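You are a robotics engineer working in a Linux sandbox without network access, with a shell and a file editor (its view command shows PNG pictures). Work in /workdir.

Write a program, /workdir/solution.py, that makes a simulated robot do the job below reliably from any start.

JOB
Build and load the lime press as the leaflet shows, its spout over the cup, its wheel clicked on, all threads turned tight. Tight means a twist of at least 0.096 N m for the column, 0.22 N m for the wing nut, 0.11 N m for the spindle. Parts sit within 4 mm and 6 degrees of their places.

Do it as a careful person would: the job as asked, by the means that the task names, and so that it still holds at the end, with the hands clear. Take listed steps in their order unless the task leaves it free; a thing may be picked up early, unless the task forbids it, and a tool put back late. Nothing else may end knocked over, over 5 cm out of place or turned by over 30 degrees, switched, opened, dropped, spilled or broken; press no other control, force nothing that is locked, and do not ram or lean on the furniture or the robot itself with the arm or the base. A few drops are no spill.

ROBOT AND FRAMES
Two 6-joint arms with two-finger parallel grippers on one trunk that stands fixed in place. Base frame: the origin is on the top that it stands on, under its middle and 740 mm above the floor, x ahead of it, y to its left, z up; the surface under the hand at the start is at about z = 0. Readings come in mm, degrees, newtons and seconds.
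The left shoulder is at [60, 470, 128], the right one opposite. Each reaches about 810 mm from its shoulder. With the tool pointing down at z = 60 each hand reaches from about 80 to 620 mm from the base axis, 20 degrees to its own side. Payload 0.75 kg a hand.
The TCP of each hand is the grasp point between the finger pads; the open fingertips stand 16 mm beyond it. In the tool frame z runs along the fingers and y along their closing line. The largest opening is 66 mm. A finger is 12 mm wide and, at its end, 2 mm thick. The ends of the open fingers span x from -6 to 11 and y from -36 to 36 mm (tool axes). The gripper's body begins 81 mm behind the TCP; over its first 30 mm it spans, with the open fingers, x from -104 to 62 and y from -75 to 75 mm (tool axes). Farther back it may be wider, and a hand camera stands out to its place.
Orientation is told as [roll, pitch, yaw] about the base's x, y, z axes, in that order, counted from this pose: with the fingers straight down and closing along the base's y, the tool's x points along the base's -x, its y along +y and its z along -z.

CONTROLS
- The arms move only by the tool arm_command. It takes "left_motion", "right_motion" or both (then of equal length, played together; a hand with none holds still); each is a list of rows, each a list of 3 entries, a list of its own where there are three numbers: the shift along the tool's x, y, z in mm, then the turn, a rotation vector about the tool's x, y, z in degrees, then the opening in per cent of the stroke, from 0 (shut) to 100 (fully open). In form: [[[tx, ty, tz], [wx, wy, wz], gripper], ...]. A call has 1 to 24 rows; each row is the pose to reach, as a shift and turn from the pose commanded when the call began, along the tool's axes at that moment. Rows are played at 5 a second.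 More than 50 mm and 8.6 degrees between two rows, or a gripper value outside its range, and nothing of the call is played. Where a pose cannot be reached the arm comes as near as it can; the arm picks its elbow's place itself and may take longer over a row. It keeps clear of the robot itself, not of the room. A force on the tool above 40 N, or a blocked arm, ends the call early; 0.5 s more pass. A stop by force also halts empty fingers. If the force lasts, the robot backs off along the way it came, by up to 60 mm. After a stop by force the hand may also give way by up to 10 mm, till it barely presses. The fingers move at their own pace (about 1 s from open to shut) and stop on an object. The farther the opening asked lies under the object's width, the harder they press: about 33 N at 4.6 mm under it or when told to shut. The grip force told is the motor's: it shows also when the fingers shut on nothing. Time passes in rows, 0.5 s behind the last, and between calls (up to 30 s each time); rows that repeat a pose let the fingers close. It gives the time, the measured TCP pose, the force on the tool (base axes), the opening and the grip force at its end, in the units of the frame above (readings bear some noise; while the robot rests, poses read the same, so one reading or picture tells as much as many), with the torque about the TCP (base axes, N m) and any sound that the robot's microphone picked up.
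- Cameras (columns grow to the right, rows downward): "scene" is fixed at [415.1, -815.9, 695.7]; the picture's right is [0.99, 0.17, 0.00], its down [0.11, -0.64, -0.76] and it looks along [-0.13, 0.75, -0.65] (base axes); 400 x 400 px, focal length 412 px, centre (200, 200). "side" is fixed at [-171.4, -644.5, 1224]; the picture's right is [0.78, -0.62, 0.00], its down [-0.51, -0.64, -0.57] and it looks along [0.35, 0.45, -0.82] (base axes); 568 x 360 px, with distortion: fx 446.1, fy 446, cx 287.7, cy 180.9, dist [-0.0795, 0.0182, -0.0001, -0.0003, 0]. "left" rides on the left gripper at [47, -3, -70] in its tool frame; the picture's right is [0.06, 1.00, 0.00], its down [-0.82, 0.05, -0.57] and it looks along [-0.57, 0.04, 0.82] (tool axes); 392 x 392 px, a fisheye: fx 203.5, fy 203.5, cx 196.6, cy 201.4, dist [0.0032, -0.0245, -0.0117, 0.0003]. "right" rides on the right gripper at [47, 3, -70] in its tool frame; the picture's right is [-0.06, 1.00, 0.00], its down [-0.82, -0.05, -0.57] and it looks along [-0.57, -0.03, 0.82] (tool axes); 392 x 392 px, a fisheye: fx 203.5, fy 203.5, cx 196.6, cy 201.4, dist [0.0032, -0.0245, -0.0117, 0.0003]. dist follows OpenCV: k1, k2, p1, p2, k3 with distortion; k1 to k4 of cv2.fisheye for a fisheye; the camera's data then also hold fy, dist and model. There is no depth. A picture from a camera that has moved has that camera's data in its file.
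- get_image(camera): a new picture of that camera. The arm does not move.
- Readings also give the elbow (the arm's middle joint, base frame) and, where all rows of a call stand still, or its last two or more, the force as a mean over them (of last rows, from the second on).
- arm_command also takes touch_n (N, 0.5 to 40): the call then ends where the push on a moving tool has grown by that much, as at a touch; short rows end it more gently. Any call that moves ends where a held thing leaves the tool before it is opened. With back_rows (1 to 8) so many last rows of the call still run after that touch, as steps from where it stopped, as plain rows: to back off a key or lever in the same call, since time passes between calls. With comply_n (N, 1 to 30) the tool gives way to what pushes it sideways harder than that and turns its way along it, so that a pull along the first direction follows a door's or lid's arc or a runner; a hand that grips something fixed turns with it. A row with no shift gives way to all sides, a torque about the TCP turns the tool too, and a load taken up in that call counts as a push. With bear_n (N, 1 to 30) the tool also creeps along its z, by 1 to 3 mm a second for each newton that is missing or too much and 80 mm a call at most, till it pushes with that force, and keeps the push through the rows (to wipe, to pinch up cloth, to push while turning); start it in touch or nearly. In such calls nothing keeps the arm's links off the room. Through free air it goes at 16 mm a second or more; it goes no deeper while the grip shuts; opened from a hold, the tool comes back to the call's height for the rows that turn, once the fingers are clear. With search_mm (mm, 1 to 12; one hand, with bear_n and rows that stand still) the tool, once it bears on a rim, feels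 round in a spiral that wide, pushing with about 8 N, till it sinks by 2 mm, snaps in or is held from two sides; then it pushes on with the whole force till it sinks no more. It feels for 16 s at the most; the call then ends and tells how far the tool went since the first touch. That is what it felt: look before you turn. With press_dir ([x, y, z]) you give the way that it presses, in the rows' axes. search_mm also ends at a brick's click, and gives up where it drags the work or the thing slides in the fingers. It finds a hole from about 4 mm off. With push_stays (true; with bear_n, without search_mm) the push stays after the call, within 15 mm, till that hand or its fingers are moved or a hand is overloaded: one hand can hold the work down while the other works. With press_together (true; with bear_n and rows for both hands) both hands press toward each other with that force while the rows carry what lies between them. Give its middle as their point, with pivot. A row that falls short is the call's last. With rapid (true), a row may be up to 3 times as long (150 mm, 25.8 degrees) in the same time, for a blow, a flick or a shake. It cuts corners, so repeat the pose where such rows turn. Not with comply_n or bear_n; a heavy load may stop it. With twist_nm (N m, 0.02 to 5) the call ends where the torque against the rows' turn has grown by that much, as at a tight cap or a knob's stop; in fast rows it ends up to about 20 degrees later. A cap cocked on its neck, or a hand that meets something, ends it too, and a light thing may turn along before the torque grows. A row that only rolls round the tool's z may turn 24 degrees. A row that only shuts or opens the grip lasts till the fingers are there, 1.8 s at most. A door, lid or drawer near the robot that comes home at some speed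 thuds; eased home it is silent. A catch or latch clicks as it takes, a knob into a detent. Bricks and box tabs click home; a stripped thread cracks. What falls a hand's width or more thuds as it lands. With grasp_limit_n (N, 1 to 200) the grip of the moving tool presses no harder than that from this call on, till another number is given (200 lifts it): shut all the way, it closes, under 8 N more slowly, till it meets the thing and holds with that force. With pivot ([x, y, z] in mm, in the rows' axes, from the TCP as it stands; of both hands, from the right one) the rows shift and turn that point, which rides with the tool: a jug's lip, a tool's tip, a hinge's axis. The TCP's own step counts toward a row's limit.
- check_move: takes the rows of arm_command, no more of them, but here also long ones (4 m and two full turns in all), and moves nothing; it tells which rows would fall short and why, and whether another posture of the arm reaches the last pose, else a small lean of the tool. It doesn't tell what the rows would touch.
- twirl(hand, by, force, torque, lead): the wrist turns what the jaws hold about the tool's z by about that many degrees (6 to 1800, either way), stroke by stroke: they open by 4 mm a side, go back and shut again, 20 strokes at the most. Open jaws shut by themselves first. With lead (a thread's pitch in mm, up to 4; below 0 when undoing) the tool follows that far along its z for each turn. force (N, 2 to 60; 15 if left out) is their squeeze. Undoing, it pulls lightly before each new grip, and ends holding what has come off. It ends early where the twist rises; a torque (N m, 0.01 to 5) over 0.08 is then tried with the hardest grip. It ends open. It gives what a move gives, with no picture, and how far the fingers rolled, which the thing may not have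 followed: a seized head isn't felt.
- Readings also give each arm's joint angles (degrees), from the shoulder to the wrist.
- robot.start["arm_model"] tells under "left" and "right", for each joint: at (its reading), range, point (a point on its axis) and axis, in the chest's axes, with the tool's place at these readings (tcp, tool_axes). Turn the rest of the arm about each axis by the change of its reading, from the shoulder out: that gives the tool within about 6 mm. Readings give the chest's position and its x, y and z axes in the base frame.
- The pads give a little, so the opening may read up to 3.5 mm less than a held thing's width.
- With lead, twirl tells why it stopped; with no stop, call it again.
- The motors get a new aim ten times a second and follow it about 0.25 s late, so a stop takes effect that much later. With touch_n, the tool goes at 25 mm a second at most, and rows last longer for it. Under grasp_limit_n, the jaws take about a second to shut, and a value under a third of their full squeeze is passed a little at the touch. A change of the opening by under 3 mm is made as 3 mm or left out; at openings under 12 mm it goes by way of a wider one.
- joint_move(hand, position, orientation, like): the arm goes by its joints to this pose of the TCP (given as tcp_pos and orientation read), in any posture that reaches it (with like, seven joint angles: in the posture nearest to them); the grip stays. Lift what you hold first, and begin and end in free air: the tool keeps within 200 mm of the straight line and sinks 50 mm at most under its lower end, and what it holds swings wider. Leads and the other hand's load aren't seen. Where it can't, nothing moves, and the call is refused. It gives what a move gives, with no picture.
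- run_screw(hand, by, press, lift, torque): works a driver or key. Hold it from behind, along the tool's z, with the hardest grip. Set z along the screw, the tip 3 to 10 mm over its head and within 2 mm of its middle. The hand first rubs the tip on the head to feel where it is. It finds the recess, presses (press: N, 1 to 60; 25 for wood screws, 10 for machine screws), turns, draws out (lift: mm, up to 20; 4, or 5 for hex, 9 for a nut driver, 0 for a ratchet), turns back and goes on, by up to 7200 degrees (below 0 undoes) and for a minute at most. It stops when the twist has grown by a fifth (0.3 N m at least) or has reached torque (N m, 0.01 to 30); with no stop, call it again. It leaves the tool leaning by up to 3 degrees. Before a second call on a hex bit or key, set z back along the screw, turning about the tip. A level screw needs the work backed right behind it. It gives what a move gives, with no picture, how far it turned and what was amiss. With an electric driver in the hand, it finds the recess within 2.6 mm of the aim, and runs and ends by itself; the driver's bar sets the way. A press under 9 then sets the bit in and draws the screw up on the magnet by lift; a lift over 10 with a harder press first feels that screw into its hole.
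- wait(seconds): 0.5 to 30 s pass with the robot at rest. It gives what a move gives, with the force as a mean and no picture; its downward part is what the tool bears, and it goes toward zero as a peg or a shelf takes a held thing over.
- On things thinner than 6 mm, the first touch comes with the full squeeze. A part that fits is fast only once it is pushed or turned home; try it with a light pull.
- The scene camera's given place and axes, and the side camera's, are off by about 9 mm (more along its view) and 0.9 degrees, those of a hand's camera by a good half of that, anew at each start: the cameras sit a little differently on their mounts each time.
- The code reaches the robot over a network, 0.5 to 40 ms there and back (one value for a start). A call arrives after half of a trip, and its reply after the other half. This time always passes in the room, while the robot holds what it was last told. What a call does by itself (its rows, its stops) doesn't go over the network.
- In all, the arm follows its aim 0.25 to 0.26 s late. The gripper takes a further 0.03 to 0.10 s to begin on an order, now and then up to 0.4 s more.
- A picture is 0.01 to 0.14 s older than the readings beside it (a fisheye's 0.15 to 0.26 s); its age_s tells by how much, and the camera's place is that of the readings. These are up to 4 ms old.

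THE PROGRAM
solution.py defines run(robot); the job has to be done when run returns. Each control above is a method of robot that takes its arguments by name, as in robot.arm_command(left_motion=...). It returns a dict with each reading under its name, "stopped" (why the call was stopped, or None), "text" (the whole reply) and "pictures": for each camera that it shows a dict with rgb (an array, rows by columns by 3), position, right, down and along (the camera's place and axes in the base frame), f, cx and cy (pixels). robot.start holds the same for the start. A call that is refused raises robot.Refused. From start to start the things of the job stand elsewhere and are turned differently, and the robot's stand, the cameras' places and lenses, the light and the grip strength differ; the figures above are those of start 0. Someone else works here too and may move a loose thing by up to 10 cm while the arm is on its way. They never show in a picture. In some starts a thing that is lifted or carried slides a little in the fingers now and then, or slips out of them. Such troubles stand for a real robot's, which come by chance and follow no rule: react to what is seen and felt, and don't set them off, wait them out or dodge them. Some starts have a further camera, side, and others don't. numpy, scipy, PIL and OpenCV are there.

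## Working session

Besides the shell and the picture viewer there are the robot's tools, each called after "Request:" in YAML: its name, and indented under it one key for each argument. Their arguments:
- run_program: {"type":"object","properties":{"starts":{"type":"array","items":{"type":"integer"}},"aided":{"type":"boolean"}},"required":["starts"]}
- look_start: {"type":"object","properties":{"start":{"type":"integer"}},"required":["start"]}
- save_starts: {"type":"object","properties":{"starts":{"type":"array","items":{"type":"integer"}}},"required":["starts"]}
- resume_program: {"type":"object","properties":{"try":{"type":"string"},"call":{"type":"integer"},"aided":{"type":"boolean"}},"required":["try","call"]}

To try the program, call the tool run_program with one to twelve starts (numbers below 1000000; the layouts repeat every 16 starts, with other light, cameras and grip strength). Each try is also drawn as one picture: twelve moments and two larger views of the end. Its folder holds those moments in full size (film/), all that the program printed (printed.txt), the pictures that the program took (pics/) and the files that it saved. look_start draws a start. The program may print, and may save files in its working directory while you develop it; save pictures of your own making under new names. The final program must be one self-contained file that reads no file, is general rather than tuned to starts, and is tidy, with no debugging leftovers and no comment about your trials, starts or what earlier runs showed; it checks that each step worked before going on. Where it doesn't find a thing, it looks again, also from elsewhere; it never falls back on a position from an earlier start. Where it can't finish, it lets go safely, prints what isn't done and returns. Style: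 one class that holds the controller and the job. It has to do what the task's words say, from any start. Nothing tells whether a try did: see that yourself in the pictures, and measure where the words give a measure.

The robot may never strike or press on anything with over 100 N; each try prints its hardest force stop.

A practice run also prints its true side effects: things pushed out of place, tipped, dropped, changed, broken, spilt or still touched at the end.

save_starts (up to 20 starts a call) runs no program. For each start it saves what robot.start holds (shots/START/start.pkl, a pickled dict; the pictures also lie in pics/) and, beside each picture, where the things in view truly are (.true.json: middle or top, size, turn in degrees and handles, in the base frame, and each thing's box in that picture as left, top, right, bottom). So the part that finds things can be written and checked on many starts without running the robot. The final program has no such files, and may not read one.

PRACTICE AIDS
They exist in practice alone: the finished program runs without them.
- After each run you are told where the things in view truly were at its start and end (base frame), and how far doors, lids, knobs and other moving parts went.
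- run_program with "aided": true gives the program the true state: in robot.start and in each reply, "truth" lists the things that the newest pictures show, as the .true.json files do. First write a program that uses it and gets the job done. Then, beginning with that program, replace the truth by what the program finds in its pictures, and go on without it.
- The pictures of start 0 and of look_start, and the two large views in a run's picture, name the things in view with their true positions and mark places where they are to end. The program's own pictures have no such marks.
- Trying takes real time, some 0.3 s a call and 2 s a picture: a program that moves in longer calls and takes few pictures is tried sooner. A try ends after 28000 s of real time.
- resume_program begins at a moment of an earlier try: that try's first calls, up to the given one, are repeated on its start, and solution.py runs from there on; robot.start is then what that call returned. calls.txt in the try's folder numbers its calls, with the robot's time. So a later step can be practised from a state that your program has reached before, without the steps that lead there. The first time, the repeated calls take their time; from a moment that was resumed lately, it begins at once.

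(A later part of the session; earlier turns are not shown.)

```bash
cd /workdir; cat src/s_job.py src/x_dbg.py src/z_run.py; cat dev.py off.py show.py t26.py t31.py
```

```text
    # ------------------------------------------------------------ the job

    def steps(self):
        """The leaflet's steps in their order, each as what is done, with which part and at which site."""
        parts = {kind: [part for part in self.parts if part.kind == kind] for kind in SHAPES}
        (cup,), (pan,), (disc,), (basket,), (plunger,), (bar,), (spindle,), (wheel,) = (parts[kind] for kind in (
            "cup", "pan", "disc", "basket", "plunger", "crossbar", "spindle", "wheel"))
        sides = (STUD_SPAN, -STUD_SPAN)
        return [
            (self.stack, cup, site(None, [RING_AT, 0, PLATE_TOP], 7.3)),
            (self.stack, pan, site(None, [PRESS_AT, 0, 52], 8, 1.6, yaw=180)),
            (self.stack, disc, site(pan, [0, 0, 11.2], 8, 1.3)),
            (self.stack, basket, site(disc, [0, 0, 0], 8)),
            *((self.stack, lime, site(basket, [0, 0, floor], 62 - floor, release=62 - floor))
              for lime, floor in zip(parts["lime"], (8, 20))),
            (self.stack, plunger, site(basket, [0, 0, 33], 29, release=1)),
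            *((self.fasten, column, site(None, [PRESS_AT, side, PLATE_TOP], 16, release=5))
              for column, side in zip(parts["column"], sides)),
            (self.stack, bar, site(None, [PRESS_AT, 0, 156.5], 28.5, 1.0, yaw=90)),
            *((self.stack, washer, site(bar, [side, 0, 12], 16.5, 1.3, release=5.5)) for washer, side in zip(parts["washer"], sides)),
            *((self.fasten, nut, site(bar, [side, 0, 14.5], 14, 1.5, release=7.5)) for nut, side in zip(parts["nut"], sides)),
            (self.fasten, spindle, site(bar, [0, 0, -4.5], 22.5, 2.0, release=20, sink=1.1)),
            (self.click_on, wheel, site(bar, [0, 0, 61.5], 12, 1.3, release=2, push=18)),
        ]

    def carry_out(self, action, part, site):
        """Does one step; after trouble it clears the hand and tries again."""
        for attempt in range(6):
            part.retried = attempt > 0
            try:
                return action(part, site)
            except (Trouble, self.robot.Refused) as trouble:
                print(f"{trouble}.")
                with contextlib.suppress(Trouble, self.robot.Refused):
                    self.recover(put_back=attempt % 2)
        raise Trouble(f"the {part.kind} cannot be fitted")

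    def recover(self, put_back):
        """Raises the working hand; an empty one is opened, a load may be put back to be taken anew."""
        arm = self.busy
        if arm is None:
            return
        if not arm.load:
            self.grip(arm, min(OPEN, self.width(arm) + 10), grasp_limit_n=200)
        tool = self.tool(arm)
        ways = [moved(tool, Z * 25), tool @ pose(-Z * 25), moved(tool, Z * 15 + unit(arm.shoulder - tool[:3, 3]) * 15)]
        obstacles, carried = self.obstacles([arm.load]), self.carried_points(arm)
        best = max(ways, key=lambda way: self.room_at(arm, way, obstacles, carried))
        if reach_to_spare(arm.shoulder, best) > 0:
            self.slide(arm, best, 8)
        if not arm.load:
            self.grip(arm, OPEN)
        elif put_back:
            arm.load.failures.append((arm, arm.grip))
            self.put_down(arm, arm.load.source)

    def withdraw(self):
        """Puts down what is still held and takes the hands away from the press."""
        for _ in range(3):
            with contextlib.suppress(Trouble, self.robot.Refused):
                if self.busy and self.busy.load:
                    self.put_down(self.busy, self.busy.load.source)
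                if self.busy:
                    self.park(self.busy)
                return
            with contextlib.suppress(Trouble, self.robot.Refused):
                self.recover(put_back=False)

    def prepare(self):
        """Finds the base and the parts, and calibrates both hands at the base."""
        self.take_stock(self.calibrate())
        for arm in self.arms.values():
            for roll, lean in ((0, 25), (50, 5), (-50, 5)):
                with contextlib.suppress(Trouble):
                    self.view_base(arm, roll, lean, 170, 120)
        self.started = True

    def build(self):
        steps = None
        try:
            self.prepare()
            steps = self.steps()
            while steps:
                self.carry_out(*steps[0])
                steps.pop(0)
            print("The press is built and loaded.")
        except (Trouble, self.robot.Refused) as trouble:
            print(f"Stopped: {trouble}. Not fitted:", ", ".join(step[1].kind for step in steps) if steps else "all parts")
        finally:
            self.withdraw()


import pickle,time,traceback,base64,zlib,sys
np.set_printoptions(precision=1,suppress=True,linewidth=200)
T0=time.time(); LOG=[]; TRUTH={}; STATES={}; RESUME=[]
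class Spy:
    def __init__(s,robot):
        s.r=robot; s.start=robot.start; s.n=0; s.note(robot.start); s.last=robot.start
    def note(s,r):
        if r.get('truth'):
            T=r['truth']; T=T['things'] if isinstance(T,dict) else T
            for n in {t['name'] for t in T}:
                new=[t for t in T if t['name']==n]
                if len(new)>=len(TRUTH.get(n,[])): TRUTH[n]=new
                else: TRUTH[n]=new+sorted(TRUTH[n],key=lambda o:-min(norm(np.subtract(o['centre'],t['centre'])) for t in new))[:len(TRUTH[n])-len(new)]
    def __getattr__(s,k):
        f=getattr(s.r,k)
        if k=='Refused': return f
        def g(**a):
            r=f(**a); s.n+=1; s.note(r); s.last=r
            if r.get('stopped') or 'out of reach' in r.get('text','') or any(w in r.get('text','').lower() for w in('sound','click','snap','thud','crack','heard')): print('  [%d %.0fs]'%(s.n,r.get('time',0)),' / '.join(l.replace('; the commanded pose is now the measured one','') for l in r['text'].split('\n') if l and not l.startswith(('left_','right_','chest','time')) and 'joints allow' not in l)[:200])
            return r
        return g
_look=LimePress.look
def look(c,arm,tag=None):
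    v=_look(c,arm); v.tag=tag or sys._getframe(1).f_code.co_name; v.n=c.robot.n; v.t=c.reply['time']; v.truth=c.robot.last.get('truth'); v.hold=None if arm.hold is None else arm.hold.copy(); v.load=arm.load and arm.load.kind
    v.errors=c.errors.copy(); v.parts=[(p.kind,None if p.frame is None else p.frame.copy()) for p in c.parts]; LOG.append(v)
    if len(LOG)>24: LOG[-24]=slim(LOG[-24])
    return v
LimePress.look=look
def slim(v):
    d=dict(vars(v)); d['arm']=Data(**{k:x for k,x in vars(v.arm).items() if k not in('load',)})
    for k in ('image','blocked','cues'): d.pop(k,0)
    return Data(**d)
def mark(c,name=''):
    d={k:x for k,x in vars(c).items() if k not in('robot','reply')}
    STATES[c.robot.n]=zlib.compress(pickle.dumps(d)); pickle.dump(STATES,open('states.pkl','wb')); print('== mark',c.robot.n,'t=%.0f wall=%.0f'%(c.reply['time'],time.time()-T0),name)
def save(c):
    pickle.dump(Data(views=[slim(v) for v in LOG],errors=c.errors,doubt=c.doubt,base_guess=c.base_guess,parts=[(p.kind,p.frame) for p in c.parts]),open('log.pkl','wb'))
    pickle.dump(STATES,open('states.pkl','wb'))
def say(c): print(' / '.join(l for l in c.reply['text'].split('\n') if l and not l.startswith(('left_','right_','chest','time'))))
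def tr(name): return [(t['centre'],t['yaw'],t['tilt']) for n in TRUTH if name in n for t in TRUTH[n]]
def rel(name):
    if 'red press base' not in TRUTH: return []
    b=TRUTH['red press base'][0]; R=turn(Z*(b['yaw']+90)).T
    return [((R@(np.array(t['centre'])-[*b['centre'][:2],0])).round(1).tolist(),t['yaw'],t['tilt']) for n in TRUTH if name in n for t in TRUTH[n]]
def P(c,kind,i=0): return [p for p in c.parts if p.kind==kind][i]
def near_truth(c,part):
    m=place(inverse(c.base())@part.frame,part.shape.middle)
    return min(rel(part.kind),key=lambda x:norm(x[0]-m),default='')
def run(robot):
    if RESUME and robot.start.get('time',1)>0:
        if 'right_tcp_pos' not in robot.start: robot.start=robot.wait(seconds=0.5)
        STATE=min(RESUME,key=lambda r:abs(r[0]-robot.start['time']))[1:]
        c=LimePress.__new__(LimePress); c.robot=Spy(robot); c.robot.n=STATE[0]; c.reply=robot.start; vars(c).update(pickle.loads(zlib.decompress(base64.b64decode(STATE[1]))))
        for p in c.parts: p.shape=SHAPES.get(p.kind,p.shape); [setattr(p,k,getattr(p,k,x)) for k,x in dict(fallen=False,lost=False,retried=False,failures=[]).items()]
        for k,b in c.boards.items(): b.shape=TRAY if k=='tray' else BOARD
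        if 'right_tcp_pos' not in c.reply: c.reply=robot.wait(seconds=0.5)
    else: c=LimePress(Spy(robot))
    try: experiment(c)
    except Exception: traceback.print_exc(file=sys.stdout)
    finally: save(c)


def run(robot):
    LimePress(robot).build()
import pickle,glob,sys,time
for f in sorted(glob.glob('/workdir/src/[a-l]_*.py')): exec(compile(open(f).read(),f,'exec'))
from vis import sheet
np.set_printoptions(precision=2,suppress=True,linewidth=200)
SH={'left':np.array([60.,470,128]),'right':np.array([60.,-470,128])}
def rd(d,h):
    r,p,y=d[h+'_orientation']; return pose(d[h+'_tcp_pos'],turn(Z*y)@turn(Y*p)@turn(X*r)@DOWN)
def lens_of(p): return Data(f=p['f'],centre=np.array([p['cx'],p['cy']]),dist=p['dist'])
def cam_of(p):
    u,_,v=np.linalg.svd(np.array([p['right'],p['down'],p['along']]).T); return pose(p['position'],u@v)
def hand_of(p,d): return min(HANDS,key=lambda h:norm(p['position']-np.array(d[h+'_tcp_pos'])))
def draw(rgb,pts,c=None,half=60,k=4,gamma=.8):
    c=np.round(np.median(pts[0],0) if c is None else c).astype(int); c=np.clip(c,half,392-half)
    a=(255*(rgb[c[1]-half:c[1]+half,c[0]-half:c[0]+half,::-1]/255.)**gamma).astype(np.uint8); a=cv2.resize(a,None,fx=k,fy=k,interpolation=cv2.INTER_CUBIC)
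    for P,col in zip(pts,[(0,255,0),(255,0,255),(255,255,0),(0,0,255)]):
        for u in (P-c+half+.5)*k:
            if np.all(np.isfinite(u)) and np.abs(u).max()<1e4: cv2.circle(a,(int(u[0]*8-4),int(u[1]*8-4)),7,col,-1,cv2.LINE_AA,3)
    return a
from truthlib import truth
def load(path):
    L=pickle.load(open(f'/workdir/runs/{path}/log.pkl','rb'))
    for v in L.views:
        v.image=colour_image(v.rgb); v.blocked=grown(gripper_mask(v.lens,v.mount,v.width,v.rgb.shape[:2]),3)
    L.base=nudged(L.base_guess,np.r_[L.errors[24:26],0,0,0,L.errors[26]])
    return L
def up(v,g=.8): return np.ascontiguousarray((255*(v.rgb[::-1,::-1,::-1]/255.)**g).astype(np.uint8))
from dev import *
for f in sorted(glob.glob('/workdir/src/[m-w]_*.py'))[:1]: exec(compile(''.join(open(g).read() for g in sorted(glob.glob('/workdir/src/[m-w]_*.py'))),'cls','exec'))
KIND={'slice':'lime'}
def kind_of(t): k=t['name'].split()[-1]; return KIND.get(k,k)
def ctl(L,n=14):
    c=LimePress.__new__(LimePress); c.arms={v.arm.name:v.arm for v in L.views}; c.errors=L.errors; c.doubt=L.doubt; c.base_guess=L.base_guess; c.boards={}; c.parts=[]
    for h in HANDS:
        V=[v for v in L.views if v.arm.name==h]; w=white_of(V[:4]); [setattr(v.arm,"white",w) for v in V]
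    return c
from dev import *
def overlay(L,v,kinds=None,half=100,k=2,centre=None,frames=()):
    base=nudged(L.base_guess,np.r_[v.errors[24:26],0,0,0,v.errors[26]]); eye=v.camera[:3,3]
    tool=v.camera@inverse(v.mount); A=[];B=[]
    for kind,f in list(v.parts)+list(frames):
        if f is not None and kind!=v.load and (kinds is None or kind in kinds): A.append(project(v,place(f,outline(SHAPES[kind],place(inverse(f),eye),0.02)[:,0])))
    if v.load: f=tool@v.hold; B.append(project(v,place(f,outline(SHAPES[v.load],place(inverse(f),eye),0.02)[:,0])))
    C=project(v,place(base,base_edges(place(inverse(base),eye))[::2,0]))
    pts=[np.vstack(A or [[[-99,-99]]]),np.vstack(B or [[[-99,-99]]]),C]
    return draw(v.rgb,pts,np.array(centre or (196,170)),half,k)
if __name__=='__main__':
    L=load(sys.argv[1]); a=[x for x in sys.argv[2:] if '=' not in x]; o=dict(x.split('=') for x in sys.argv[2:] if '=' in x)
    if not a: print(' | '.join('%d %s %s %s n%d'%(i,v.arm.name[0],v.tag,v.load or '',v.n) for i,v in enumerate(L.views) if v.tag not in('survey','view_base'))); sys.exit()
    half=int(o.get('half',100)); k=int(o.get('k',2))
    ims=[overlay(L,L.views[int(i)],o['kinds'].split(',') if 'kinds' in o else None,half,k,eval(o.get('c','None'))) for i in a]
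    n=int(o.get('cols',3)); ims+=[0*ims[0]]*(-len(ims)%n if len(ims)>n else 0)
    cv2.imwrite('v/s.png',np.vstack([np.hstack(ims[i:i+n]) for i in range(0,len(ims),n)]))
from off import *
import zlib
def state(run,n):
    d=pickle.loads(zlib.decompress(pickle.load(open(f'runs/{run}/states.pkl','rb'))[n]))
    c=LimePress.__new__(LimePress); vars(c).update(d); c.reply={'left_grip_width':66,'right_grip_width':66}
    for p in c.parts: p.shape=SHAPES[p.kind]
    for k,b in c.boards.items(): b.shape=TRAY if k=='tray' else BOARD
    return c
if __name__=='__main__':
    L=load('029_start1'); c=state('029_start1',653); T=c.boards['tray'].frame; print(T[:3,3],heading(T[:3,0]))
    V=L.views[97:100]; f=[f for k,f in L.views[99].parts if k=='nut'][0]
    r=fit_part(TRAY,T,V,(3,3,0.3,0.1,0.1,1),(10,6,3,2)); print(r.support,r.count,difference(r.frame,T))
    ims=[]
    for v in V:
        o=lambda fr,S:project(v,place(fr,outline(S,place(inverse(fr),v.camera[:3,3]),0.02)[:,0]))
        ims.append(draw(v.rgb,[o(f,SHAPES['nut']),o(T,TRAY),o(r.frame,TRAY)],half=90,k=2))
    cv2.imwrite('v/s.png',np.hstack(ims))
from dev import *
def frames(L,v):
    base=nudged(L.base_guess,np.r_[v.errors[24:26],0,0,0,v.errors[26]])
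    P=[(k,f) for k,f in v.parts if f is not None]
    if v.load:
        tool=v.camera@inverse(v.mount); f=tool@v.hold
        i=min((i for i,(k,_) in enumerate(P) if k==v.load),key=lambda i:norm(P[i][1][:3,3]-f[:3,3])); P[i]=(v.load,f)
    return base,P
for s in sys.argv[1:]:
    L=load('030_start'+s)
    for i,v in enumerate(L.views):
        if v.tag!='sight_site': continue
        base,P=frames(L,v); bar=[f for k,f in P if k=='crossbar'][0]
        if bar[2,3]<150 or v.load=='crossbar': continue
        hid=[(f,SHAPES[k].solids) for k,f in P if k!='crossbar']; form=SHAPES['crossbar']
        nom=base@pose([PRESS_AT,0,156.5],turn(Z*90))
        if nom[:3,0]@bar[:3,0]<0: nom=nom@pose(rotation=turn(Z*180))
        a=fit_part(form,bar,[v],(1.5,1.5,.3,.1,.1,1),(5,3,2),hiding=hid); t=time.time()
        fits=[fit_part(form,f,[v],(1.5,1.5,1.5,.3,.3,1),(3,2.5,2),hiding=hid) for f in best_shifts(form,[nom],[v],(6,6,1.5),hid,3)]
        b=max(fits,key=lambda r:r.support)
        if a.support<0.62 or norm(difference(a.frame,b.frame)[:3])>2: print(s,i,v.load,'old %.2f'%a.support,a.count,difference(a.frame,nom)[[0,1,2,5]].round(1),'new %.2f'%b.support,difference(b.frame,nom)[[0,1,2,5]].round(1),'%.1fs'%(time.time()-t))
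```

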